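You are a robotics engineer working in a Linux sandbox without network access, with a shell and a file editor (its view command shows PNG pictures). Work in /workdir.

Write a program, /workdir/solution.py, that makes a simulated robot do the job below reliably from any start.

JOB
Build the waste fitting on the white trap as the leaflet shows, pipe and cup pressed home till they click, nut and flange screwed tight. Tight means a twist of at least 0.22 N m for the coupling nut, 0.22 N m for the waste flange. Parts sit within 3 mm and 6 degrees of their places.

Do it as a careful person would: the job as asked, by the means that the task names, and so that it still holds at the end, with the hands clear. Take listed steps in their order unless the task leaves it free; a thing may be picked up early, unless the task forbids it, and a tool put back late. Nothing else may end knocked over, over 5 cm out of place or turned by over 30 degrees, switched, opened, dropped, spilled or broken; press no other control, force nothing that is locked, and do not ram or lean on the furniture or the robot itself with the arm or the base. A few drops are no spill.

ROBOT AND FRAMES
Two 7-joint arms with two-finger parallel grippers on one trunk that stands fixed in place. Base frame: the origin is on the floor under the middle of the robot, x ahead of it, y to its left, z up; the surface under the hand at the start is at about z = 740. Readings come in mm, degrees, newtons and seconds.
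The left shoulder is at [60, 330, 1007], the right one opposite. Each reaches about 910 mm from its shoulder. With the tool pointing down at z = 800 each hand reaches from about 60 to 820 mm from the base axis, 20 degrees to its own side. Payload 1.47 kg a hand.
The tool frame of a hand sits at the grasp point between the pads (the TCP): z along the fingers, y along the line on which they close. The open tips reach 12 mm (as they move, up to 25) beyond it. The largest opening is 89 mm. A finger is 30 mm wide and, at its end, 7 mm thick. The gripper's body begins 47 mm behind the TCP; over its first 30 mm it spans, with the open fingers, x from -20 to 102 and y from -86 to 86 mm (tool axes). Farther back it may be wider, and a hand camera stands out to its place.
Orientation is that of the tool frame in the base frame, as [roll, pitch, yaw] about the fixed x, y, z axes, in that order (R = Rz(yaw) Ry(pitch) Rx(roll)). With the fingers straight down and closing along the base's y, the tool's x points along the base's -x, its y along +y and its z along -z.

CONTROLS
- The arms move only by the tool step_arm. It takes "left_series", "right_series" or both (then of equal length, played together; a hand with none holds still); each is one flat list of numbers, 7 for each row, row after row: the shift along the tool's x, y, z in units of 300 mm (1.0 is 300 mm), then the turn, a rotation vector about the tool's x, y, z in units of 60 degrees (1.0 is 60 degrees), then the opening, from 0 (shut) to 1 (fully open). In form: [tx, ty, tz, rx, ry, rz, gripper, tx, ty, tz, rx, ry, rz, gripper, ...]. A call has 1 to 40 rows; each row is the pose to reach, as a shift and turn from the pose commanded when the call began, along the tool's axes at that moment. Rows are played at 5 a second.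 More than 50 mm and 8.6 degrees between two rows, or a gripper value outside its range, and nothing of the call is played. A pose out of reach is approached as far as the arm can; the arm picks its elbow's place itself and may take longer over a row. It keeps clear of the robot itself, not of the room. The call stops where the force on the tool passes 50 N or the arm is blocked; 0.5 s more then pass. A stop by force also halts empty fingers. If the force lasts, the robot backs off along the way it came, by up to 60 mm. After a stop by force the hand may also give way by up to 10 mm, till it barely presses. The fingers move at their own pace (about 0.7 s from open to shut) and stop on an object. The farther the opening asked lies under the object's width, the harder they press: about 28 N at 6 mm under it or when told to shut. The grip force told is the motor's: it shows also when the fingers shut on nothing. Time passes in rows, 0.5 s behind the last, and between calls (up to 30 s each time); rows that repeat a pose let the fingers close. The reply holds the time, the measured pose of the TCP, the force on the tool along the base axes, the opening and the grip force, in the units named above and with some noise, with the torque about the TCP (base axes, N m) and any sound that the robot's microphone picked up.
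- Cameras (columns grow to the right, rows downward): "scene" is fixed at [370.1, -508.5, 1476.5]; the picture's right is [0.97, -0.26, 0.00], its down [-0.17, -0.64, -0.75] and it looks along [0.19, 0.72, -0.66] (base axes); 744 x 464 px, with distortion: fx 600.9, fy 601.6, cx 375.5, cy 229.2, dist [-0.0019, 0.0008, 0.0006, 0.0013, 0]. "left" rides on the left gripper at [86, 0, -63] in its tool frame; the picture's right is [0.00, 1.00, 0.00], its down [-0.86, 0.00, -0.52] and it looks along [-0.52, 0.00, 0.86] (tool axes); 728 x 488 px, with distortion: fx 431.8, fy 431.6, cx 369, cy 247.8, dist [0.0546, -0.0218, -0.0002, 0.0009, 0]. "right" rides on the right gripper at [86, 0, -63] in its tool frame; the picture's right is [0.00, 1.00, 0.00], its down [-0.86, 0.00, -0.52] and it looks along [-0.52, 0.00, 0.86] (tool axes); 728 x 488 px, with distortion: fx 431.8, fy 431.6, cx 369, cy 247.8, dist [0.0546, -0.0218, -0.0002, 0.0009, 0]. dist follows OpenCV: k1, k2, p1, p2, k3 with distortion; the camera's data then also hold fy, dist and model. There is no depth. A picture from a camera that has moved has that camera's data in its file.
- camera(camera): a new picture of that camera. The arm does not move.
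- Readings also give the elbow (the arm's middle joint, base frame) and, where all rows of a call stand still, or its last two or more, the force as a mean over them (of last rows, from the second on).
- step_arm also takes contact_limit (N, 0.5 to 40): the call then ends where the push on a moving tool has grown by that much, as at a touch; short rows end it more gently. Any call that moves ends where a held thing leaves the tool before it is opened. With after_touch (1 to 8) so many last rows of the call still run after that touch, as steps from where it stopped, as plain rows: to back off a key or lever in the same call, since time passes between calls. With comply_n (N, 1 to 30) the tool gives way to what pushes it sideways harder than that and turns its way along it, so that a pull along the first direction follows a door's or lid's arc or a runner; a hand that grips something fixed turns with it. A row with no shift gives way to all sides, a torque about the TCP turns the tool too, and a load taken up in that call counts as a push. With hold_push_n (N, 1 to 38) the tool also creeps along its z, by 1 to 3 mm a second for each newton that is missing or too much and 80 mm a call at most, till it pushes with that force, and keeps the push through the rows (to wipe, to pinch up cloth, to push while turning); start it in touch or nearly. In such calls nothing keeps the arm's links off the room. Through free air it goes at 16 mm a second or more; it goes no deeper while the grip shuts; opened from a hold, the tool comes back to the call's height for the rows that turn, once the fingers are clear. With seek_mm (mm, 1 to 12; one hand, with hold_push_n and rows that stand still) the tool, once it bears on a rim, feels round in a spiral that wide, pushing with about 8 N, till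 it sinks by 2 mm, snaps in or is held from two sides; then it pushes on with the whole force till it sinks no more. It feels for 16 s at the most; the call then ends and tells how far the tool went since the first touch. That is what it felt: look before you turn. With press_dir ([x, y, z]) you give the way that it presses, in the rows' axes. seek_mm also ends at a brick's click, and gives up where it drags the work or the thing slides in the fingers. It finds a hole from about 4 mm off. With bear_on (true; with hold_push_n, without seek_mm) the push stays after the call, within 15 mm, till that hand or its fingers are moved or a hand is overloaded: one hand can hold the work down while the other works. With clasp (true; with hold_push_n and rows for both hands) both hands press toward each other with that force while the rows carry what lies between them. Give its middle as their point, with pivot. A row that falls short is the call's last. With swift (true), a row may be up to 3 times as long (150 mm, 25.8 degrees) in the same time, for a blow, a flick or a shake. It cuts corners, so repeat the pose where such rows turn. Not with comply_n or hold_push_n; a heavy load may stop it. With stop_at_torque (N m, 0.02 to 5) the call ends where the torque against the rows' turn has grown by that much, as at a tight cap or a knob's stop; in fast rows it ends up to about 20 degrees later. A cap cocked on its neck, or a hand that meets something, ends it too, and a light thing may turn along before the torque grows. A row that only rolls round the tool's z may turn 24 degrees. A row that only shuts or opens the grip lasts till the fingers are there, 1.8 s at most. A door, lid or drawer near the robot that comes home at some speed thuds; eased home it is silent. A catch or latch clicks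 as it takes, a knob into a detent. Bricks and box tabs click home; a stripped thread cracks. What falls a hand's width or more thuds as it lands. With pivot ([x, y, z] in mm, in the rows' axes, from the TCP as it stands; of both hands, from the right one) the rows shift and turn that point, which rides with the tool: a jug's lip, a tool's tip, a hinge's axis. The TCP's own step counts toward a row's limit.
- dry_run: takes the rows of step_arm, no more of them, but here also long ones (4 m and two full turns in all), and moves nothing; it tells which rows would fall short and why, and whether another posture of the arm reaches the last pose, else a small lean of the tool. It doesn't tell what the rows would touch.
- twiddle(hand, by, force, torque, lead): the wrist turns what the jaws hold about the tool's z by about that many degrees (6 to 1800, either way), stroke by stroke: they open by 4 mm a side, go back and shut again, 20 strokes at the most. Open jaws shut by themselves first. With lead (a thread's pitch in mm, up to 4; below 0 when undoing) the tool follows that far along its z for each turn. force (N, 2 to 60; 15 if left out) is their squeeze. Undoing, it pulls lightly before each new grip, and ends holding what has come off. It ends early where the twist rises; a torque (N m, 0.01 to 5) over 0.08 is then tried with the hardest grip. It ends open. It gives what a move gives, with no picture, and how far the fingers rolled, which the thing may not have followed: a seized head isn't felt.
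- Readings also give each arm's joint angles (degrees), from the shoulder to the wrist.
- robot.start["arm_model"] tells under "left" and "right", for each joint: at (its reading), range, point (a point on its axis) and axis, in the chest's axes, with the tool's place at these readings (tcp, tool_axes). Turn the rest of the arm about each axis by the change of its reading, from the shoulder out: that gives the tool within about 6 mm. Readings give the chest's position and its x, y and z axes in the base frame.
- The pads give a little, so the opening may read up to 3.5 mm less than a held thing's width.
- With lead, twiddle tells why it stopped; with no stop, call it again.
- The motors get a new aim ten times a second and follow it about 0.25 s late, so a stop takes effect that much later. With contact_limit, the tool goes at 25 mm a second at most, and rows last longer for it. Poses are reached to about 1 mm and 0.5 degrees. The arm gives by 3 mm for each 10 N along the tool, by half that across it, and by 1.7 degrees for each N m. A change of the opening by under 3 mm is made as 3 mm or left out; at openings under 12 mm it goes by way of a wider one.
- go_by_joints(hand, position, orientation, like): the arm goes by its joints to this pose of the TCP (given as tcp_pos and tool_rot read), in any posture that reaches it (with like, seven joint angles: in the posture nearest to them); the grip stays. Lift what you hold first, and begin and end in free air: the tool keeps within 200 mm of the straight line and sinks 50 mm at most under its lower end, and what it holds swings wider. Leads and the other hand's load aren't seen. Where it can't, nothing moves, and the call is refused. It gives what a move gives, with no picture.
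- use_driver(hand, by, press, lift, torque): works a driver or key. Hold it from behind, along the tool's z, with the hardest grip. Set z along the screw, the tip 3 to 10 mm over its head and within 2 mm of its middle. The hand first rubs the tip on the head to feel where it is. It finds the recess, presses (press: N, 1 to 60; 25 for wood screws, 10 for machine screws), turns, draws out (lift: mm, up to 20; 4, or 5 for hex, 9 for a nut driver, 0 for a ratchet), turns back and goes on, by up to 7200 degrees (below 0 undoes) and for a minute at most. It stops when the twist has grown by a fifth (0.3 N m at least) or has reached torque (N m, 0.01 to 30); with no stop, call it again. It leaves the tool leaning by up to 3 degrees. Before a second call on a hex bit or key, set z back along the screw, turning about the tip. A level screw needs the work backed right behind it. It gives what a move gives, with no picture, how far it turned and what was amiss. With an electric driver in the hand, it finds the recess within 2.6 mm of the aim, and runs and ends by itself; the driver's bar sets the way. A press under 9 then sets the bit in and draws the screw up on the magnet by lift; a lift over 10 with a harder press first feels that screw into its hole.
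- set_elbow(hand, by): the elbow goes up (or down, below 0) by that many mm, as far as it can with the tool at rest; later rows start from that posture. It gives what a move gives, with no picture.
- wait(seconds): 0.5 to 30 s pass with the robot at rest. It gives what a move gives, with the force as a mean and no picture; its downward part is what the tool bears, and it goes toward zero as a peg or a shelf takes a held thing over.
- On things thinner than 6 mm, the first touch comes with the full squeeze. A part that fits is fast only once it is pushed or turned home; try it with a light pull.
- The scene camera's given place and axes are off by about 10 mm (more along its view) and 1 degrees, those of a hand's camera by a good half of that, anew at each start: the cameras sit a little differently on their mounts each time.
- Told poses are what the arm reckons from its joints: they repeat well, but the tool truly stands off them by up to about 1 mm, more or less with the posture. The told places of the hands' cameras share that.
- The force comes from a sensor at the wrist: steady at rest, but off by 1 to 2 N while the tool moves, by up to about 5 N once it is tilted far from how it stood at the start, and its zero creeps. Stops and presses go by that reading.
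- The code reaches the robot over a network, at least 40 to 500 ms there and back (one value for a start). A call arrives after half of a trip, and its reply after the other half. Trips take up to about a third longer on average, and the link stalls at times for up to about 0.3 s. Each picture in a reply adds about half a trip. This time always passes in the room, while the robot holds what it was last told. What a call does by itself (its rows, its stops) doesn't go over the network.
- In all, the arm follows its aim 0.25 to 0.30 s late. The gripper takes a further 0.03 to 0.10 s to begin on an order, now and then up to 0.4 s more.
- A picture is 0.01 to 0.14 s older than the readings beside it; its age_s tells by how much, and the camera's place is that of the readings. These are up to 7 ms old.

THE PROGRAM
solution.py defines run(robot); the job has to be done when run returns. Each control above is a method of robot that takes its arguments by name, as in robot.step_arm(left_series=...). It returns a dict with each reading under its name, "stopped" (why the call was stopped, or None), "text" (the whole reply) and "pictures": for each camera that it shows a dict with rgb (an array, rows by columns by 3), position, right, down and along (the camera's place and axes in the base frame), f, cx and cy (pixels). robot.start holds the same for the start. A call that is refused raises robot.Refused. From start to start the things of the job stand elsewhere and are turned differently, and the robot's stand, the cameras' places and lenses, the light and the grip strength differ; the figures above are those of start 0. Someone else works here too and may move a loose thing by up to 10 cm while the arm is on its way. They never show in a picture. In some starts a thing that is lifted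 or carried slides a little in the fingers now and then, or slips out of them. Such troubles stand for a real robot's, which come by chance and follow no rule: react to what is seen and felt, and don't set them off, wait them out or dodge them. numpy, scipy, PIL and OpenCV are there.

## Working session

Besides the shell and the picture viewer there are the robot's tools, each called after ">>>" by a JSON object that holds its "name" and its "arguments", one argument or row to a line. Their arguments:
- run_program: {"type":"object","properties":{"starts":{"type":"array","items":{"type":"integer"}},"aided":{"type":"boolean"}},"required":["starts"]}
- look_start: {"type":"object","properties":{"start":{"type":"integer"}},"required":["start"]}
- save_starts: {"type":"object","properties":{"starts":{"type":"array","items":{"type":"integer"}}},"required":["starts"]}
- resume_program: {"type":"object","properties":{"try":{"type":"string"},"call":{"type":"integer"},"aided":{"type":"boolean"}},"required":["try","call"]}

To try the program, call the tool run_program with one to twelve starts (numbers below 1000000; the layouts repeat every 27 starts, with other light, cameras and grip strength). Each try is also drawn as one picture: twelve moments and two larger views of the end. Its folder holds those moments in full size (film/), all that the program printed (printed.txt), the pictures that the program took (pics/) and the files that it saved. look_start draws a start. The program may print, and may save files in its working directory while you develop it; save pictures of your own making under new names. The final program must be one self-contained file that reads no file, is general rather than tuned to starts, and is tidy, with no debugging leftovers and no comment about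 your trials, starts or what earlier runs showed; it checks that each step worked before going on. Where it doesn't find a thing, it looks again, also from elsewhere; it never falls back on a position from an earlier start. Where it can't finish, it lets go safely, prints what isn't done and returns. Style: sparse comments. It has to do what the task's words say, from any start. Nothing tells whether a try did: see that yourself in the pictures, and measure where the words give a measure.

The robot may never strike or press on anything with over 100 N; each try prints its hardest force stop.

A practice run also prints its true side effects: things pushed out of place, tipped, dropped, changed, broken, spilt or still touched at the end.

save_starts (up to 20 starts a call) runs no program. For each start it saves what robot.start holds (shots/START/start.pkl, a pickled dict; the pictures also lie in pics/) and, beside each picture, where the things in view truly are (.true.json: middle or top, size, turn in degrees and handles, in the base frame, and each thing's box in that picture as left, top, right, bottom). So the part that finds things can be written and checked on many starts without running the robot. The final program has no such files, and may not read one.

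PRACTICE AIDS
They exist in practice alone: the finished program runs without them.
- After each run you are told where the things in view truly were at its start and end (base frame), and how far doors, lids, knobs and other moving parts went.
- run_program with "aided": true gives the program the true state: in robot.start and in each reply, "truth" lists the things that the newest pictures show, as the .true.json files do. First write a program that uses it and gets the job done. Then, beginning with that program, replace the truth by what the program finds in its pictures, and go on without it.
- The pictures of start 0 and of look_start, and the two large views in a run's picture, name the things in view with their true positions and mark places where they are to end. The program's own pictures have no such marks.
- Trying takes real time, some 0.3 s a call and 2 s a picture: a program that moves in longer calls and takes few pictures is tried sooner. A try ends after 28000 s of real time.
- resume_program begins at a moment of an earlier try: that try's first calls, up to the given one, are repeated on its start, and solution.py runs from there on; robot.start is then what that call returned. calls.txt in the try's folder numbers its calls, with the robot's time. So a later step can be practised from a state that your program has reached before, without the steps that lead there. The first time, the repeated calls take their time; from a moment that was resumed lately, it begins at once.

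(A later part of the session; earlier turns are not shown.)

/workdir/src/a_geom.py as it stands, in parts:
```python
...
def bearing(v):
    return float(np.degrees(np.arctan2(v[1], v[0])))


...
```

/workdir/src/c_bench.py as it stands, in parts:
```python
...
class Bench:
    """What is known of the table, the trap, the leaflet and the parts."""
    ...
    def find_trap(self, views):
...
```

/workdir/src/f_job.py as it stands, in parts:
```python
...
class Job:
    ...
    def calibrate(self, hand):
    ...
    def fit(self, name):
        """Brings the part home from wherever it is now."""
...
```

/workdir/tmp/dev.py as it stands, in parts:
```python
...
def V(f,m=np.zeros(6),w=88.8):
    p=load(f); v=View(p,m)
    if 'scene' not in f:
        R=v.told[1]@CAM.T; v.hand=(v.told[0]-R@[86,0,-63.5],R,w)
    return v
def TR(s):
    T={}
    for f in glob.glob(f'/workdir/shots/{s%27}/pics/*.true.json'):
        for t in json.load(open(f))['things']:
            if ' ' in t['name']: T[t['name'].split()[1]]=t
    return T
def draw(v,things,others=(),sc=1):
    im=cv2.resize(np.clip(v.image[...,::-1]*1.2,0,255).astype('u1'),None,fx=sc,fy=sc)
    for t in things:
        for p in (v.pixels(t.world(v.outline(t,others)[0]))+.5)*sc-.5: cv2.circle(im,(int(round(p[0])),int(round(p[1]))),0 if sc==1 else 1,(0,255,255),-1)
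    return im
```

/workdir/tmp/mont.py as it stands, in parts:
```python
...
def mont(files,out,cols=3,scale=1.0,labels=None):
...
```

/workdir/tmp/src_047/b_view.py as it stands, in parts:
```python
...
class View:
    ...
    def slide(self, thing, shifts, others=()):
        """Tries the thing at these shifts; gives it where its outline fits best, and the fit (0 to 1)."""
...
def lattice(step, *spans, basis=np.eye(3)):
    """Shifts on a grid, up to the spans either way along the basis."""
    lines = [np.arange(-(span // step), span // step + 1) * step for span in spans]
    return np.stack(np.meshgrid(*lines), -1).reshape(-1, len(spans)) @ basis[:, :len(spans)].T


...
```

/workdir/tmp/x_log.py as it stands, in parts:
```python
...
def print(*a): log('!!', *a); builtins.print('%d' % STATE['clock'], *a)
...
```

```bash
cd /workdir && cat src/f_job.py
```

```text
# ---------------------------------------------------------------- the job

TIGHT = 0.38
ATTEMPTS = 12
PIPE_STRADDLE = 32.7
MEETING = np.array([470.0, 0.0, 1030.0])


class Job:
    def __init__(self, robot):
        self.robot = robot
        self.hands = [Hand(robot, side) for side in ("left", "right")]
        self.bench = Bench()
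        self.planner = Planner(self.bench, self.hands)
        self.upset = set()
        self.active = self.hands[0]

    # ------------------------------------------------------------ moving

    def travel(self, hand, place, axes, but=None):
        for other in self.hands:
            if other is not hand and not other.near(*other.home):
                self.move(other, *other.home)
        self.active = hand
        self.move(hand, place, axes, but)

    def move(self, hand, place, axes, but=None):
        for attempt in range(4):
            if attempt > 1 or hand.twisted():
                high = np.r_[hand.place[:2], max(hand.place[2], self.clear_level(hand))], hand.axes
                hand.glide(hand.chain.within_reach(*high))
                hand.repose(hand.place, hand.axes)
            if attempt and np.linalg.norm(hand.place - place) < 20:
                hand.glide((place, axes))
            else:
                hand.glide(*self.planner.route(hand, place, axes, but))
            if hand.near(place, axes):
                return
        raise Trouble("the hand does not get to its place")

    def clear_level(self, hand):
        top = max(thing.at(thing.shape.height)[2] for thing in self.bench.fixed())
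        return top + (90 if hand.held is None else 130)

    # ------------------------------------------------------------ looking

    def prepare(self):
        """Finds the trap, the leaflet and the parts, and calibrates both cameras on the trap."""
        for hand in self.hands:
            hand.repose(*hand.home)
        views = self.sweep()
        if not (self.bench.find_trap(sum(views, [])) and self.bench.find_leaflet(sum(views, []))):
            views = self.sweep(40, 60)
            if not (self.bench.find_trap(sum(views, [])) and self.bench.find_leaflet(sum(views, []))):
                raise Trouble("the trap or the leaflet's stand is not to be seen")
        for hand, seen in zip(self.hands, views):
            self.calibrate(hand)
            for view in seen:
                view.remount(hand.mount)
        self.bench.trap = self.hands[0].trap.moved((self.hands[1].trap.foot - self.hands[0].trap.foot) / 2)
        self.bench.table = self.bench.trap.foot[2]
        self.bench.find_leaflet(sum(views, []))
        self.bench.update(sum(views, []))

    def sweep(self, aside=0, higher=0):
        """Views of the whole table from each hand."""
        views = []
        for hand in self.hands:
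            views.append([])
            for x, y, lean in ((450, 330, 22), (640, 330, 31), (640, 70, 31), (450, 70, 22)):
                place = np.array([x, (y + aside) * np.sign(hand.home[0][1]), 1020.0 + higher])
                hand.glide(hand.chain.within_reach(place, attitude(0, lean)))
                views[-1].append(hand.look())
            hand.glide(hand.home)
        return views

    def calibrate(self, hand):
        trap, views = self.bench.trap, []
        for twist, lean, distance in ((-110, 0, 100), (0, 25, 130), (110, 0, 100), (55, 12, 140), (-55, 12, 140)):
            axes = attitude(hand.chain.azimuth(trap.foot) + twist, lean)
            views.append(self.look_from(hand, trap.at(60) - distance * axes[:, 2], axes))
            try:
                hand.mount, hand.trap = calibrate(views, trap)
                return
            except Trouble:
                continue
        raise Trouble("the camera cannot be calibrated on the trap")

    def look_from(self, hand, place, axes):
        """A view from that pose, or from as near to it as reach and room allow."""
        place, axes = hand.chain.within_reach(place, axes)
        while self.bench.room(hand_points(FULL_OPENING) @ axes.T + place) < 22:
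            place, axes = hand.chain.within_reach(place + 15 * UP, axes)
        hand.asked = FULL_OPENING
        self.travel(hand, place, axes)
        return hand.look()

    def nearest_hand(self, point):
        return min(self.hands, key=lambda hand: np.linalg.norm(point - hand.chain.shoulder))

    def views_around(self, point, twists, distance):
        hand, spot = self.nearest_hand(point), self.bench.ground(np.maximum(point, [380, -np.inf, 0]))
        attitudes = [attitude(hand.chain.azimuth(spot) + twist, 22) for twist in twists]
        return [self.look_from(hand, spot - distance * axes[:, 2], axes) for axes in attitudes]

    def search(self, name, near):
        """Looks for a part around the point, and then over the whole table."""
        self.bench.loose.pop(name, None)
        for looks in range(2 * (near is None), 4):
            if looks < 2:
                views = self.views_around(near, ((0,), (70, -70))[looks], 220 + 60 * looks)
            else:
                self.withdraw()
                views = sum(self.sweep(50 * (looks - 2), 50 * (looks - 2)), [])
                self.upset.add(name)
            self.bench.update(views, self.upset)
            if name in self.bench.loose:
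                if name in self.upset and PARTS[name].stem:
                    self.tell_ends(name)
                return
        raise Lost("it is not to be found")

    def tell_ends(self, name):
        """Looks aslant at a part that may have fallen, to be sure which of its ends is which."""
        thing = self.bench.loose[name]
        spot, tilt, toward = self.bench.ground(thing.middle), angle_between(thing.axis, UP), bearing(thing.axis)
        reverse = resting(name, spot, tilt if thing.lying else 180 - tilt, toward + 180)
        hand = self.nearest_hand(spot)
        azimuth = hand.chain.azimuth(spot)
        view = self.look_from(hand, spot + 85 * UP, attitude(azimuth + wrap(2 * (toward - azimuth)) / 2 * thing.lying))
        seen, score = max((self.bench.sight(view, name, guess, 8, self.bench.fixed()) for guess in (thing, reverse)),
                          key=lambda found: found[1])
        if score > 0.35:
            self.bench.loose[name] = seen

    def check_load(self, hand):
        """Finds how the part sits in the fingers now."""
        view, others = hand.look(), self.bench.fixed()
        slack = [1, 0.5, 1, 0.7, 2, 0.3]
        thing, support = view.fit(hand.load, slack, hand.axes, others)
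        tilts = [hand.load.moved(0, turn(hand.axes[:, 1] * tilt)) for tilt in range(-24, 25, 8)]
        shifts = lattice(1, 12, 12, basis=hand.axes[:, [0, 2]])
        slid = max((view.slide(tilted, shifts, others) for tilted in tilts), key=lambda found: found[1])[0]
        slid, slid_support = view.fit(slid, [3, 1, 3, 1.5, 6, 0.3], hand.axes, others)
        if slid_support > support + 0.08:
            thing, support = slid, slid_support
        if support < 0.3:
            raise Trouble("it does not show in the fingers")
        hand.held = thing.into(hand.place, hand.axes)

    def on_stack(self, hand, name):
        """The part as it sits on the stack, seen from above, or None."""
        part = PARTS[name]
        for twist in (0, 70):
            axes = attitude(hand.chain.azimuth(hand.trap.foot) + twist)
            top = max(part.meets, part.rests + SHAPES[name].height)
            view, others = self.look_from(hand, hand.trap.at(top + 50), axes), self.bench.fixed()
            middle, span = (part.rests + part.home) / 2, (part.rests - part.home) / 2 + 3
            thing = Thing(SHAPES[name], hand.trap.at(middle))
            thing = view.slide(thing, lattice(0.7, 1.5, 1.5, span), others)[0]
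            thing, support = view.fit(thing, [0.7, 0.7, 2, 3, 3, 0.01], others=others)
            centred = np.hypot(*(thing.middle - hand.trap.foot)[:2]) < 3
            if support > 0.45 and centred and colour_suits(view, name, thing, thing.world(thing.shape.top)):
                return thing
        return None

    # ------------------------------------------------------------ handling

    def take(self, name, grasp):
        hand, thing = grasp.hand, self.bench.loose[name]
        grip, wanted = grip_on(name, thing), thing.into(grasp.place, grasp.axes)
        hand.asked = grip.ready
        self.travel(hand, grasp.place + HOVER * UP, grasp.axes)
        for rise in (HOVER, 20):
            seen, score = self.bench.sight(hand.look(), name, thing, 8, self.bench.fixed())
            if score < 0.35:
                raise Trouble("it is no longer where it was")
            spin = turn(UP * wrap(bearing(seen.axis) - bearing(thing.axis)) * thing.lying)
            thing = self.bench.loose[name] = thing.moved((seen.middle - thing.middle) * [1, 1, 0], spin)
            axes = thing.axes @ wanted.axes.T
            place = thing.foot - axes @ wanted.foot
            if rise == HOVER and hand.glide((place + 20 * UP, axes), step=5, contact_limit=5):
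                raise Trouble("something is in the way of the fingers")
        hand.settle(place + 14 * UP, axes, tolerance=0.8)
        if hand.glide((place, axes), step=3, contact_limit=4) and hand.place[2] > place[2] + 2:
            raise Trouble("something is in the way of the fingers")
        if grip.wall and hand.shift(-9 * UP, step=1, contact_limit=2):
            felt = np.clip(lowest_tip(hand.axes) + hand.place[2] - thing.lowest, -2.5, 2.5) * UP
            place, thing = place + felt, thing.moved(felt)
        hand.settle(place, axes, tolerance=0.8, height_tolerance=0.3 if grip.wall else 0.9)
        hand.jaws(0)
        if abs(hand.opening - grip.width) > 2.2:
            raise Trouble("the fingers did not get it")
        held = thing.into(hand.place, hand.axes)
        hand.held = held.moved((wanted.middle - held.middle) * [1 if grip.wall else 0, 1, 0])
        hand.taken = hand.axes
        del self.bench.loose[name]
        hand.shift(HOVER * UP, step=15)
        self.check_load(hand)

    def let_go(self, hand, name):
        grip, held = PARTS[name].grip, hand.held
        if not grip.wall:
            hand.held = None
            hand.jaws(hand.opening + 14)
            hand.shift(HOVER * UP, step=12)
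            return
        # A ring jams on the finger inside it; twisting to and fro as the jaws open frees it.
        hand.push(9)
        centre, hand.held = hand.load.middle, None
        hand.jaws(grip.width + 3.2)
        hand.push(2.5, 5)
        turns = [turn(UP * twist) for twist in (5, 10, 15, 10, 5, 0, -5, -10, -15, -10, -5, 0, 5, 10, 5, 0)]
        hand.play([(centre + rotation @ (hand.place - centre), rotation @ hand.axes) for rotation in turns],
                  [grip.width + wider for wider in [3.2] * 4 + [6.4] * 6 + [9.7] * 6])
        hand.shift(24 * UP, step=3)
        hand.jaws(0)
        if hand.opening > grip.width - 2:
            hand.held = held
            raise Trouble("it sticks to the finger")
        hand.shift((HOVER - 24) * UP)

    def lay_down(self, hand, name, handy=True):
        pose = self.planner.laying(hand, name, hand.held, hand.taken, handy)
        self.travel(hand, pose.place + HOVER * UP, pose.axes)
        hand.glide((pose.place + 15 * UP, pose.axes), step=5, contact_limit=4)
        hand.shift(-25 * UP, step=2, contact_limit=3)
        laid = hand.load
        self.let_go(hand, name)
        self.bench.loose[name] = laid

    def hand_over(self, giver, name):
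        """Rights a part that is held upside down: the hands meet level, and the other one takes its top."""
        grip, side = PARTS[name].grip, np.sign(giver.home[0][1])
        taker = next(hand for hand in self.hands if hand is not giver)
        axes, offered = attitude(90 * side, 80), attitude(0, 0, -100 * side)
        offered = swing(offered @ giver.held.axis, -axes[:, 2]) @ offered
        self.travel(giver, MEETING - offered @ giver.held.middle, offered)
        self.check_load(giver)
        load, place = giver.load, grip.place(giver.load, axes)
        taker.asked = grip.ready
        self.move(taker, place - 90 * axes[:, 2], axes)
        taker.glide((place - 40 * axes[:, 2], axes), step=12)
        if not taker.glide((place, axes), step=5, contact_limit=5):
            taker.settle(place, axes, tolerance=0.8)
            taker.jaws(0)
        taken, leaver = abs(taker.opening - grip.width) < 2.2, taker
        if taken:
            self.active, leaver, giver.held = taker, giver, None
            taker.held, taker.taken = load.into(taker.place, taker.axes), attitude(0)
        leaver.jaws(leaver.opening + 14)
        leaver.shift(-90 * leaver.axes[:, 2], step=12)
        if not taken:
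            raise Trouble("the other hand did not get it")
        self.check_load(taker)

    def nudge(self, name):
        pose, way = self.planner.nudging(name, self.bench.loose[name])
        hand = pose.hand
        hand.asked = 0
        self.travel(hand, pose.place + HOVER * UP, pose.axes)
        if not hand.glide((pose.place, pose.axes), step=4, contact_limit=4):
            hand.shift(NUDGE * way, step=4, contact_limit=5)
            hand.shift(-6 * way)
        hand.shift(HOVER * UP, step=12)
        self.upset.add(name)
        self.search(name, self.bench.loose[name].middle + NUDGE / 2 * way)

    def fetch(self, name):
        """Gets the part into a hand that can set it on the stack; pushes, turns or re-lays it if need be."""
        for _ in range(8):
            hand = self.holder
            if hand is None:
                thing = self.bench.loose[name]
                grasp = self.planner.grasp_for_stack(name, thing) or self.planner.any_grasp(name, thing)
                self.take(name, grasp) if grasp else self.nudge(name)
            elif self.planner.settings(hand, name, hand.held):
                return hand
            elif hand.held.axis[2] > 0.8:
                self.hand_over(hand, name)
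            else:
                self.lay_down(hand, name)
                self.search(name, self.bench.loose[name].middle)
        raise Trouble("it cannot be brought into a handy place")

    def aim(self, hand, height):
        """Holds the part upright over the stack with its foot at that height."""
        axes = swing(hand.load.axis, UP) @ hand.axes
        hand.settle(hand.trap.at(height) - axes @ hand.held.foot, axes, hand.held.foot)

    def set_on(self, hand, name):
        part = PARTS[name]
        axes = self.planner.settings(hand, name, hand.held)[0].axes
        self.travel(hand, hand.trap.at(part.meets + 25) - axes @ hand.held.foot, axes)

        def between(low, high):
            return low <= hand.level(hand.load.foot) < high

        for attempt in range(3):
            self.check_load(hand)
            self.aim(hand, part.meets + 10)
            self.check_load(hand)
            self.aim(hand, part.meets + 4)
            hand.shift((part.rests - part.meets - 12) * UP, step=1.5, contact_limit=3)
            if between(part.rests + 2.5, np.inf):
                hand.push(6)
                hand.push(1.5, 3)
                self.check_load(hand)
            if between(max(part.enters, part.rests + 2.5), np.inf) and attempt:
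                hand.push(8, seek_mm=4)
                hand.push(1.5, 3)
            # What has entered and binds is pushed on; lifting it would pull the stack apart.
            for force in (6, 12, 18, 24, 30, 36):
                if between(part.rests + 2.5, part.enters):
                    hand.push(force)
                    hand.push(1.5, 3)
            if between(0, max(part.enters, part.rests + 2.5)):
                return self.let_go(hand, name)
            hand.shift((hand.trap.at(part.meets + 20) - hand.load.foot) * UP, step=6)
        raise Trouble("it does not go on")

    def bear_on(self, name, height):
        """Sets the finger tips on the top of the part, whose foot is at that height."""
        part, top = PARTS[name], SHAPES[name].height
        pose = self.planner.over_stack(part.rests + top + 6, part.press, self.active)
        hand = pose.hand
        hand.asked = part.press + 5
        self.travel(hand, pose.place + 15 * UP, pose.axes)
        hand.gauge(part.press)
        hand.settle(pose.place, pose.axes, tolerance=0.35)
        if height < part.rests - 8:
            hand.shift((height - part.rests) * UP, step=2, contact_limit=6)
        hand.shift(-11 * UP, step=1.5, contact_limit=3)
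        return hand

    def back_off(self, hand, name):
        hand.push(1.5, 5)
        hand.jaws(PARTS[name].press + 12)
        hand.shift((PARTS[name].rests + SHAPES[name].height + 25 - hand.level(hand.tips)) * UP, step=10)

    def click(self, name, height):
        """Presses the part with growing force till it is heard to click."""
        def clicked():
            return any("snap" in listener.sounds for listener in self.hands)

        hand = self.bear_on(name, height)
        for force in (12, 20, 28, 35, 38, 38):
            if not clicked():
                hand.push(force)
        self.back_off(hand, name)
        if not clicked():
            raise Trouble("it does not click")

    def slide_down(self, name, height):
        """Pushes a ring down to its seat. Below the pipe's rim the fingers straddle the pipe closely."""
        part = PARTS[name]
        hand, seat = self.bear_on(name, height), part.home + SHAPES[name].height + 1.2
        force, opening = 13, part.press
        for _ in range(40):
            before = hand.level(hand.tips)
            if before < part.meets - 4.5 and opening > PIPE_STRADDLE:
                hand.ease_off(1.5)
                hand.gauge(opening := PIPE_STRADDLE)
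            hand.push(force, 4 if opening > PIPE_STRADDLE else 8)
            now = hand.level(hand.tips)
            if now < seat or hand.opening > opening + 2.5 or force > 35:
                break
            if before - now < 0.5 and abs(now - part.meets) < 1.5:
                hand.ease_off(3)
                hand.gauge(opening := opening + 0.6)
                hand.settle(np.r_[hand.trap.foot[:2], hand.place[2]], hand.axes, tolerance=0.3)
            elif before - now < (1 if opening > PIPE_STRADDLE else 3):
                force += 3
        seated = now < seat and hand.opening < opening + 2.5
        if seated:
            hand.push(force, 4)
        self.back_off(hand, name)
        if not seated:
            raise Trouble("it does not slide home")

    def screw(self, name, height):
        grip = PARTS[name].grip
        pose = self.planner.over_stack(height + grip.at - grip.deep + 1, grip.width, self.active, 65)
        hand = pose.hand
        hand.asked = grip.ready
        self.travel(hand, pose.place + HOVER * UP, pose.axes)
        if hand.glide((pose.place, pose.axes), step=5, contact_limit=5):
            raise Trouble("something is in the way of the fingers")
        hand.settle(pose.place, pose.axes)
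        hand.note(self.robot.twiddle(hand=hand.side, by=1440, force=20, torque=TIGHT, lead=2.0))
        tight = "rose to the torque" in hand.stopped
        hand.asked = max(hand.opening, grip.ready)
        hand.shift(HOVER * UP, step=12)
        if not tight:
            raise Trouble("it does not get tight")

    # ------------------------------------------------------------ the steps

    @property
    def holder(self):
        return next((hand for hand in self.hands if hand.held is not None), None)

    def fit(self, name):
        """Brings the part home from wherever it is now."""
        part = PARTS[name]
        if self.holder or name in self.bench.loose:
            self.set_on(self.fetch(name), name)
        seen = self.on_stack(self.active, name)
        if seen is None:
            raise Trouble("it does not sit on the stack")
        if name != "plug":
            fasten = self.slide_down if part.grip.wall else self.click if part.press else self.screw
            fasten(name, self.active.level(seen.foot))
            seen = self.on_stack(self.active, name)
        if seen is None or self.active.level(seen.foot) > part.home + 3.5:
            raise Trouble("it is not seated")
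        self.bench.built[name] = Thing(SHAPES[name], self.bench.trap.at(part.home))

    def recover(self, name, regrasp):
        """Lifts the hand clear and finds out where the part is."""
        hand = self.active
        spot = self.bench.loose[name].middle if name in self.bench.loose else hand.tips
        if hand.held is None and hand.asked == 0:
            hand.jaws(PARTS[name].grip.ready)
        if hand.place[2] < self.clear_level(hand):
            hand.shift(HOVER / 2 * UP, step=8)
        if hand.held is not None:
            if regrasp:
                self.lay_down(hand, name)
                self.search(name, self.bench.loose[name].middle)
        elif name in self.bench.loose or self.on_stack(hand, name) is None:
            self.search(name, spot)

    def complete(self, name):
        """Fits the part, with new attempts after any trouble; tells whether it is home."""
        for hand in self.hands:
            hand.sounds = ""
        for attempt in range(ATTEMPTS):
            try:
                if attempt:
                    self.recover(name, attempt % 2 == 0)
                elif name not in self.bench.loose:
                    self.search(name, None)
                self.fit(name)
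                return True
            except (Trouble, self.robot.Refused) as trouble:
                print(f"{name}: {trouble}")
                if isinstance(trouble, Lost):
                    break
                if name not in self.bench.loose:
                    self.upset.add(name)
        return False

    def withdraw(self):
        for hand in self.hands:
            hand.asked = FULL_OPENING
            if not hand.near(*hand.home):
                self.move(hand, *hand.home)


def run(robot):
    job = Job(robot)
    name = None
    try:
        job.prepare()
        for name in PARTS:
            if not job.complete(name):
                break
        if job.holder:
            job.lay_down(job.holder, name, handy=False)
        job.withdraw()
    except (Trouble, robot.Refused) as trouble:
        print(f"stopped: {trouble}")
    left = [name for name in PARTS if name not in job.bench.built]
    print("not fitted: " + ", ".join(left) if left else "the waste fitting is built")
```

```bash
cd /workdir && cat tmp/x_log.py tmp/x_survey.py tmp/x_drop.py tmp/x4.py tmp/t9.py tmp/dev.py tmp/at.py tmp/ed.py; cat runs/054_start64/log.txt; ls runs/054_start64 runs/054_start64/pics
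```

```text
# ---- dev logging
np.set_printoptions(precision=1, suppress=True, linewidth=200)
STATE = {'name': None, 'truth': {}, 'clock': 0}
import builtins
LOGF = open('log.txt', 'w')
def log(*a): builtins.print('%4d' % STATE['clock'], *a, file=LOGF, flush=True)
def print(*a): log('!!', *a); builtins.print('%d' % STATE['clock'], *a)
_note = Hand.note
def _loud(self, reply):
    STATE['clock'] = reply['clock']
    extra = [l for l in reply['text'].split('\n') if not l.startswith(('left_', 'right_', 'chest', 'clock', 'left joints', 'right joints')) and 'as much as was asked' not in l]
    if extra and reply['clock'] > 0: log('  >>', [e.split('; the commanded')[0][:200] for e in extra])
    return _note(self, reply)
Hand.note = _loud
def _look(self):
    reply = self.robot.camera(camera=self.side)
    STATE['truth'] = {t['name'].split()[-1]: t for t in reply.get('truth') or []}
    return View(reply['pictures'][self.side], self.mount, (self.place, self.axes, self.opening))
Hand.look = _look
def vs_truth(thing):
    t = STATE['truth'].get(STATE['name'])
    return '' if t is None or thing is None else 'err %s tilt %.0f/%s' % (thing.middle - t['centre'], angle_between(thing.axis, UP), t['tilt'])
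def wrapm(cls, fn, before=None, after=None):
    old = getattr(cls, fn)
    def new(self, *a, **k):
        if before: before(self, *a, **k)
        r = old(self, *a, **k)
        if after: after(self, r, *a, **k)
        return r
    setattr(cls, fn, new)
_fit = View.fit
def _fit2(self, *a, **k):
    r = _fit(self, *a, **k); STATE.setdefault('sup', []).append(round(r[1], 2)); return r
View.fit = _fit2
def tell(h): return '%s %s %s w%.1f F%s' % (h.side[0], h.place, attitude_of(h.axes).round(), h.opening, h.force)
wrapm(Job, 'fit', lambda j, n: (STATE.update(name=n), log('==', n)))
wrapm(Job, 'calibrate', after=lambda j, r, h: log('calib', h.side, h.mount, h.trap.foot))
wrapm(Bench, 'update', after=lambda b, r, *a: log('loose', ' '.join('%s(%d,%d%s)' % (n, *t.middle[:2], '' if t.axis[2] > .8 else ',t%.0f b%.0f' % (angle_between(t.axis, UP), bearing(t.axis))) for n, t in b.loose.items())))
wrapm(Job, 'take', lambda j, n, g: log('take', g.hand.side, g.place, attitude_of(g.axes).round(), 'effort %.0f' % g.effort))
wrapm(Job, 'check_load', lambda j, h: STATE.update(was=h.held), lambda j, r, h: log('  load', h.held.middle - STATE['was'].middle, 'turn %.1f' % angle_between(h.held.axis, STATE['was'].axis), STATE['sup'][-2:], 'w', h.opening, vs_truth(h.load)))
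wrapm(Job, 'on_stack', after=lambda j, r, h, n: log('  stack', r and r.foot - h.trap.foot, STATE['sup'][-1], vs_truth(r)))
wrapm(Job, 'let_go', lambda j, h, n: log('  let go', tell(h), h.held and h.load.foot - h.trap.foot))
wrapm(Job, 'lay_down', lambda j, h, n, *a, **k: log('lay down'))
wrapm(Hand, 'push', after=lambda h, r, f, *a, **k: f > 2 and log('  push', f, k or '', 'tips', h.tips - h.trap.foot, 'w', h.opening, h.force))
wrapm(Hand, 'repose', lambda h, *a: STATE['clock'] > 10 and log('  repose', h.joints.round()))

import pickle
def _dump(j, n):
    T = lambda t: t and (t.foot, t.axes)
    pickle.dump(dict(mount=[h.mount for h in j.hands], traps=[T(h.trap) for h in j.hands], trap=T(j.bench.trap), table=j.bench.table, leaflet=j.bench.leaflet,
                     loose={k: T(t) for k, t in j.bench.loose.items()}, built={k: T(t) for k, t in j.bench.built.items()}, active=j.hands.index(j.active)), open('state_%s.pkl' % n, 'wb'))
    log('state', n, 'after call', STATE['calls'])
wrapm(Job, 'complete', _dump)
def restore(robot, path):
    d = pickle.load(open(path, 'rb')); j = Job(robot)
    for h, m, t in zip(j.hands, d['mount'], d['traps']): h.mount, h.trap = m, Thing(TRAP, *t)
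    j.bench.trap, j.bench.table, j.bench.leaflet = Thing(TRAP, *d['trap']), d['table'], d['leaflet']
    j.bench.loose = {k: Thing(SHAPES[k], *t) for k, t in d['loose'].items()}
    j.bench.built = {k: Thing(SHAPES[k], *t) for k, t in d['built'].items()}
    j.active = j.hands[d['active']]
    return j
STATE['calls'] = 0
def _count(*a, **k): STATE['calls'] += 1
wrapm(Hand, 'look', _count)
wrapm(Hand, 'note', lambda h, r: r is not h.robot.start and _count())
wrapm(Hand, 'gauge', after=lambda h, r, w: log('  gauge', w, '->', h.opening, 'asked %.1f' % h.asked))

def run(robot):
    j = Job(robot)
    j.prepare()
    _dump(j, 'pipe')
    for h in j.hands:
        for twist, lean, distance in ((55, 12, 140), (-55, 12, 140)):
            axes = attitude(h.chain.azimuth(j.bench.trap.foot) + twist, lean)
            j.look_from(h, j.bench.trap.at(60) - distance * axes[:, 2], axes)
    builtins.print(j.hands[0].trap.foot, j.hands[1].trap.foot, len(j.bench.loose))

def run(robot):
    import traceback
    j = Job(robot); j.prepare()
    rng = np.random.default_rng(int(abs(robot.start['left_tcp_pos'][0] * 10 + j.hands[0].mount[0] * 1000)))
    wrapm(Job, 'hand_over', lambda j, h, n: log('hand over'))
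    wrapm(Job, 'nudge', lambda j, n: log('nudge'))
    wrapm(Job, 'tell_ends', lambda j, n: STATE.update(was=j.bench.loose[n]), lambda j, r, n: log('  ends turned %.0f' % angle_between(STATE['was'].axis, j.bench.loose[n].axis), STATE['sc'][-2:], vs_truth(j.bench.loose[n])))
    wrapm(Bench, 'sight', after=lambda b, r, *a: STATE.setdefault('sc', []).append(round(float(r[1]), 2)))
    out = []
    def get(name):
        for attempt in range(4):
            try:
                if attempt: j.recover(name, False)
                elif name not in j.bench.loose: j.search(name, None)
                hand = j.fetch(name)
                axes = j.planner.settings(hand, name, hand.held)[0].axes
                j.travel(hand, hand.trap.at(215) - axes @ hand.held.foot, axes)
                j.check_load(hand)
                return hand, attempt
            except (Trouble, robot.Refused) as e:
                log('!!', name, e)
                if name not in j.bench.loose: j.upset.add(name)
        return None, attempt
    for name in DROPS:
        STATE['name'] = name; log('==', name)
        hand, n = get(name)
        if hand is None: out.append(name + ' FIRST FAIL'); break
        for rep in range(2):
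            try:
                for _ in range(200):
                    spot = np.array([rng.uniform(440, 680), j.bench.trap.foot[1] + rng.uniform(-220, 220), 740 + rng.uniform(90, 170)])
                    axes = attitude(hand.chain.azimuth(spot) + rng.uniform(-60, 60), rng.uniform(35, 70), rng.uniform(-30, 30))
                    if np.hypot(*(spot - j.bench.trap.foot)[:2]) > 75 and j.planner.rate(hand, spot, axes, 88) and j.bench.room(np.r_[spot[:2], 750][None]) > 25: break
                j.travel(hand, spot, axes)
                hand.held = None; hand.asked = 88
                hand.play([(hand.place + 14 * k * heading(rng.uniform(0, 360)) * (k > 0) * 0, hand.axes) for k in range(4)])
                hand.shift(30 * UP)
            except (Trouble, robot.Refused) as e: log('!! in drop', e)
            j.upset.add(name); t0 = STATE['clock']
            try: j.search(name, hand.tips)
            except Trouble as e: log('!!', e)
            t = STATE['truth'].get(name); th = j.bench.loose.get(name)
            log('landed', t and (t['centre'], t['tilt']))
            hand, n = get(name)
            tt = STATE['truth'].get(name)
            out.append('%s t%s/%s %s %ds' % (name, t and t['tilt'], th and round(angle_between(th.axis, UP)), 'FAIL' if hand is None else 'ok%d' % n if tt and tt['tilt'] < 8 else 'WRONG', STATE['clock'] - t0))
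            if hand is None: break
        if hand is None: break
        try: j.lay_down(hand, name, False)
        except Trouble as e: log('!!', e); out.append('lay: %s' % e); break
    builtins.print(' | '.join(out))
DROPS=['flange','plug','nut','cup']
from dev import *
import pickle
class R: pass
def job_from(run, name, start):
    r=R(); r.start=pickle.load(open(f'/workdir/shots/{start%27}/start.pkl','rb'))
    d=pickle.load(open(f'/workdir/runs/{run}/state_{name}.pkl','rb')); j=Job(r)
    for h, m, t in zip(j.hands, d['mount'], d['traps']): h.mount, h.trap = m, Thing(TRAP, *t)
    j.bench.trap, j.bench.table, j.bench.leaflet = Thing(TRAP, *d['trap']), d['table'], d['leaflet']
    j.bench.loose = {k: Thing(SHAPES[k], *t) for k, t in d['loose'].items()}
    j.bench.built = {k: Thing(SHAPES[k], *t) for k, t in d['built'].items()}
    return j
if __name__=='__main__':
    j=job_from('047_start7','pipe',7); b=j.bench; th=b.loose['pipe']
    print(b.trap.foot, bearing(b.trap.axes[:,0]), th.foot, th.axis)
    for grip in (12,20,28,36,44,52,60):
      for lean in (0,18,30,45):
        for yaw in (bearing(th.axis), bearing(-th.axis)):
            axes=attitude(yaw,lean); place=th.at(grip)+(12-tip_reach(31.4))*axes[:,2]
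            pts=hand_points(46.4)@axes.T+place
            rs=[min(t.shape.gap(t.own(pts+r*UP)) for r in (0,30,60)) for t in b.fixed()]
            ft=np.abs(b.trap.own(pts))
            print(grip,lean,round(yaw),np.array(rs),[round((ft-box).max(1).min(),1) for box in ([55,70,5],[12,53,32])], [h.chain.solve(place,axes) is not None for h in j.hands]) if lean in (0,45) else 0
import sys,glob,time,json,pickle; sys.path.insert(0,'/workdir/tmp')
exec(''.join(open(f).read() for f in sorted(glob.glob('/workdir/src/[a-z]_*.py'))))
from cam0 import load
from mont import mont
np.set_printoptions(precision=2,suppress=True,linewidth=170)
CAM=np.array([[0,1,0],[-.8559,0,-.5172],[-.5172,0,.8559]]).T
def V(f,m=np.zeros(6),w=88.8):
    p=load(f); v=View(p,m)
    if 'scene' not in f:
        R=v.told[1]@CAM.T; v.hand=(v.told[0]-R@[86,0,-63.5],R,w)
    return v
def TR(s):
    T={}
    for f in glob.glob(f'/workdir/shots/{s%27}/pics/*.true.json'):
        for t in json.load(open(f))['things']:
            if ' ' in t['name']: T[t['name'].split()[1]]=t
    return T
def draw(v,things,others=(),sc=1):
    im=cv2.resize(np.clip(v.image[...,::-1]*1.2,0,255).astype('u1'),None,fx=sc,fy=sc)
    for t in things:
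        for p in (v.pixels(t.world(v.outline(t,others)[0]))+.5)*sc-.5: cv2.circle(im,(int(round(p[0])),int(round(p[1]))),0 if sc==1 else 1,(0,255,255),-1)
    return im
"""at.py out cols x0,y0,x1,y1 scale run:time ...  montage of the pictures taken nearest to these times"""
import sys,glob,cv2; sys.path.insert(0,'/workdir/tmp')
from mont import mont
def pic(run,t):
    d=glob.glob('/workdir/runs/'+run)[0]
    fs=[f for f in sorted(glob.glob(d+'/pics/*.png')) if not f.split('/')[-1].startswith('000')]
    calls=[float(l.split()[1]) for l in open(d+'/calls.txt') if 'camera' in l]
    calls=calls[-len(fs):] if len(calls)>len(fs) else calls
    k=min(range(len(calls)),key=lambda k:abs(calls[k]-t)); return fs[k],calls[k]
if __name__=='__main__':
    x0,y0,x1,y1=map(int,sys.argv[3].split(',')); ims=[];lab=[]
    for a in sys.argv[5:]:
        r,t=a.split(':'); f,tt=pic(r,float(t)); ims.append(cv2.imread(f)[y0:y1,x0:x1]); lab.append('%s %.0f %s'%(r[-6:],tt,f.split('/')[-1][:5]))
    mont(ims,sys.argv[1],int(sys.argv[2]),float(sys.argv[4]),lab)
def edit(p, *pairs):
    p='/workdir/src/'+p; s=open(p).read()
    for pair in pairs:
        if len(pair)==3:
            a,b,new=pair; assert s.count(a)==1,(p,s.count(a),a); i=s.index(a); j=s.index(b,i); s=s[:i]+new+s[j:]
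        else:
            a,b=pair; assert s.count(a)==1,(p,s.count(a),a); s=s.replace(a,b)
    open(p,'w').write(s)
runs/054_start64:
calls.txt
film
film.png
log.txt
pics
printed.txt
solution.py

runs/054_start64/pics:
000_left.json
000_left.png
000_right.json
000_right.png
000_scene.json
000_scene.png
005_left.json
005_left.png
007_left.json
007_left.png
010_left.json
010_left.png
012_left.json
012_left.png
016_right.json
016_right.png
018_right.json
018_right.png
021_right.json
021_right.png
023_right.json
023_right.png
028_left.json
028_left.png
031_left.json
031_left.png
033_left.json
033_left.png
036_left.json
036_left.png
038_left.json
038_left.png
```

```bash
cd /workdir/tmp && cat mont.py cam0.py | head -40; python - <<'E'
import glob,cv2
from mont import mont
fs=sorted(glob.glob('/workdir/runs/054_start64/pics/0*_[lr]*.png'))[2:]
mont([cv2.imread(f) for f in fs],'/workdir/tmp/m.png',4,0.55,[f.split('/')[-1] for f in fs])
E
cat /workdir/runs/054_start64/printed.txt
```

```text
import cv2,numpy as np,sys
def mont(files,out,cols=3,scale=1.0,labels=None):
    ims=[]
    for i,f in enumerate(files):
        im=cv2.imread(f) if isinstance(f,str) else f
        im=cv2.resize(im,None,fx=scale,fy=scale,interpolation=cv2.INTER_AREA if scale<1 else cv2.INTER_CUBIC)
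        if labels: cv2.putText(im,str(labels[i]),(5,18),0,0.6,(0,255,255),2)
        ims.append(im)
    h=max(i.shape[0] for i in ims); w=max(i.shape[1] for i in ims)
    rows=(len(ims)+cols-1)//cols
    M=np.zeros((rows*h,cols*w,3),np.uint8)
    for k,im in enumerate(ims):
        r,c=divmod(k,cols); M[r*h:r*h+im.shape[0],c*w:c*w+im.shape[1]]=im
    cv2.imwrite(out,M)
if __name__=='__main__':
    import os
    cols=int(sys.argv[2]); sc=float(sys.argv[3]); fs=sys.argv[4:]
    mont(fs,sys.argv[1],cols,sc,[ '/'.join(f.split('/')[-3:]).replace('/pics','')[-28:] for f in fs])
import json, numpy as np, cv2
from scipy.spatial.transform import Rotation as Rot
def load(png):
    j=json.load(open(png[:-4]+'.json')); j['rgb']=cv2.imread(png)[:,:,::-1].copy(); return j
class Cam:
    def __init__(s,pic,mount=np.zeros(6)):
        s.pic=pic
        s.K=np.array([[pic['f'],0,pic['cx']],[0,pic['fy'],pic['cy']],[0,0,1.]]); s.d=np.array(pic['dist'],float)
        A=np.array([pic['right'],pic['down'],pic['along']],float).T; u,_,v=np.linalg.svd(A); s.A0=u@v; s.c0=np.array(pic['position'],float)
        s.set(mount)
    def set(s,m):
        s.c=s.c0+s.A0@m[:3]; s.A=s.A0@Rot.from_rotvec(m[3:],degrees=True).as_matrix(); return s
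    def px(s,P):
        q=(np.asarray(P,float)-s.c)@s.A; x,y=q[...,0]/q[...,2],q[...,1]/q[...,2]; r=x*x+y*y
        k1,k2,p1,p2,k3=s.d; g=1+r*(k1+r*(k2+r*k3))
        return np.stack([s.K[0,0]*(x*g+2*p1*x*y+p2*(r+2*x*x))+s.K[0,2],s.K[1,1]*(y*g+p1*(r+2*y*y)+2*p2*x*y)+s.K[1,2]],-1)
    def ray(s,uv):
        n=cv2.undistortPoints(np.array(uv,float).reshape(-1,1,2),s.K,s.d).reshape(-1,2)
        return np.c_[n,np.ones(len(n))]@s.A.T
    def on(s,uv,z):
        r=s.ray(uv); return s.c+r*((z-s.c[2])/r[:,2])[:,None]
def tri(cams,uvs):
Traceback (most recent call last):
  File "solution.py", line 1559, in run
    j.prepare()
    ~~~~~~~~~^^
  File "solution.py", line 1069, in prepare
    self.calibrate(hand)
    ~~~~~~~~~~~~~~^^^^^^
  File "solution.py", line 1516, in new
    r = old(self, *a, **k)
  File "solution.py", line 1099, in calibrate
    raise Trouble("the camera cannot be calibrated on the trap")
<run_path>.Trouble: the camera cannot be calibrated on the trap
```

View /workdir/tmp/m.png

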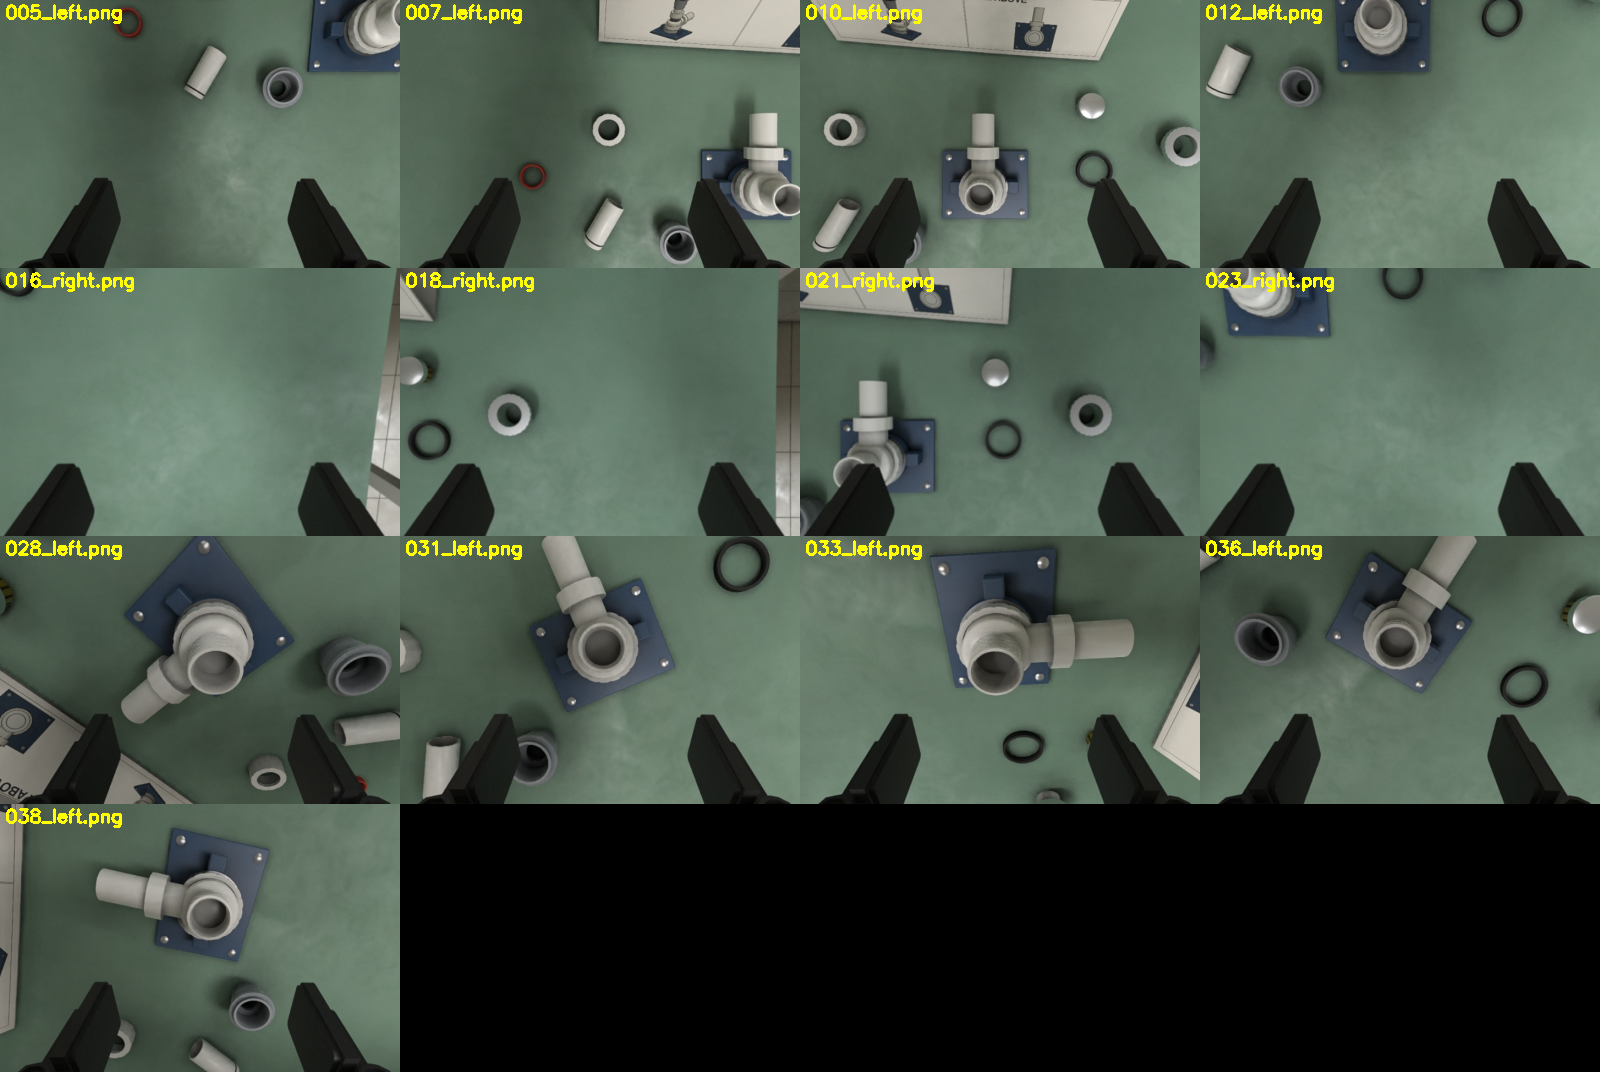

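```bash
cd /workdir/tmp && cat > t10.py <<'E'
from dev import *
run=sys.argv[1]
fs=sorted(glob.glob(f'/workdir/runs/{run}/pics/0*_[lr]*.png'))[2:]
views=[V(f) for f in fs]
b=Bench(); print(b.find_trap(views[:8]), b.trap.foot, bearing(b.trap.axes[:,0]), TR(int(run.split('start')[1])).get('trap'))
ims=[]
for v in views[8:13]:
    seen,rough = v.slide(b.trap, lattice(1.5, 18, 18))
    seen2, support = v.fit(seen, [10, 10, 10, 1, 1, 3], reaches=(6, 5, 4, 3, 2, 2))
    print(seen.foot, round(rough,2), seen2.foot, bearing(seen2.axes[:,0]), round(support,2))
    ims.append(draw(v,[seen2]))
mont(ims,'m.png',3,0.7)
try: print(calibrate(views[8:13],b.trap))
except Trouble as e: print(e)
E
python t10.py 054_start64
```

```text
True [605.45  96.15 740.  ] -0.35918714438004795 None
[602.45  96.15 740.  ] 0.32 [604.04  99.24 733.97] -0.1555983677491561 0.33
[597.95 103.65 740.  ] 0.44 [598.78 103.41 739.22] -0.38005351160073964 0.33
[600.95 102.15 740.  ] 0.32 [600.18  98.72 732.78] -0.4394235427685448 0.39
[599.45 102.15 740.  ] 0.41 [599.04  99.57 730.53] -0.1120575984110374 0.51
[597.95  96.15 740.  ] 0.42 [597.47  98.58 734.21] 0.08375925078419263 0.43
the views of the trap disagree
```

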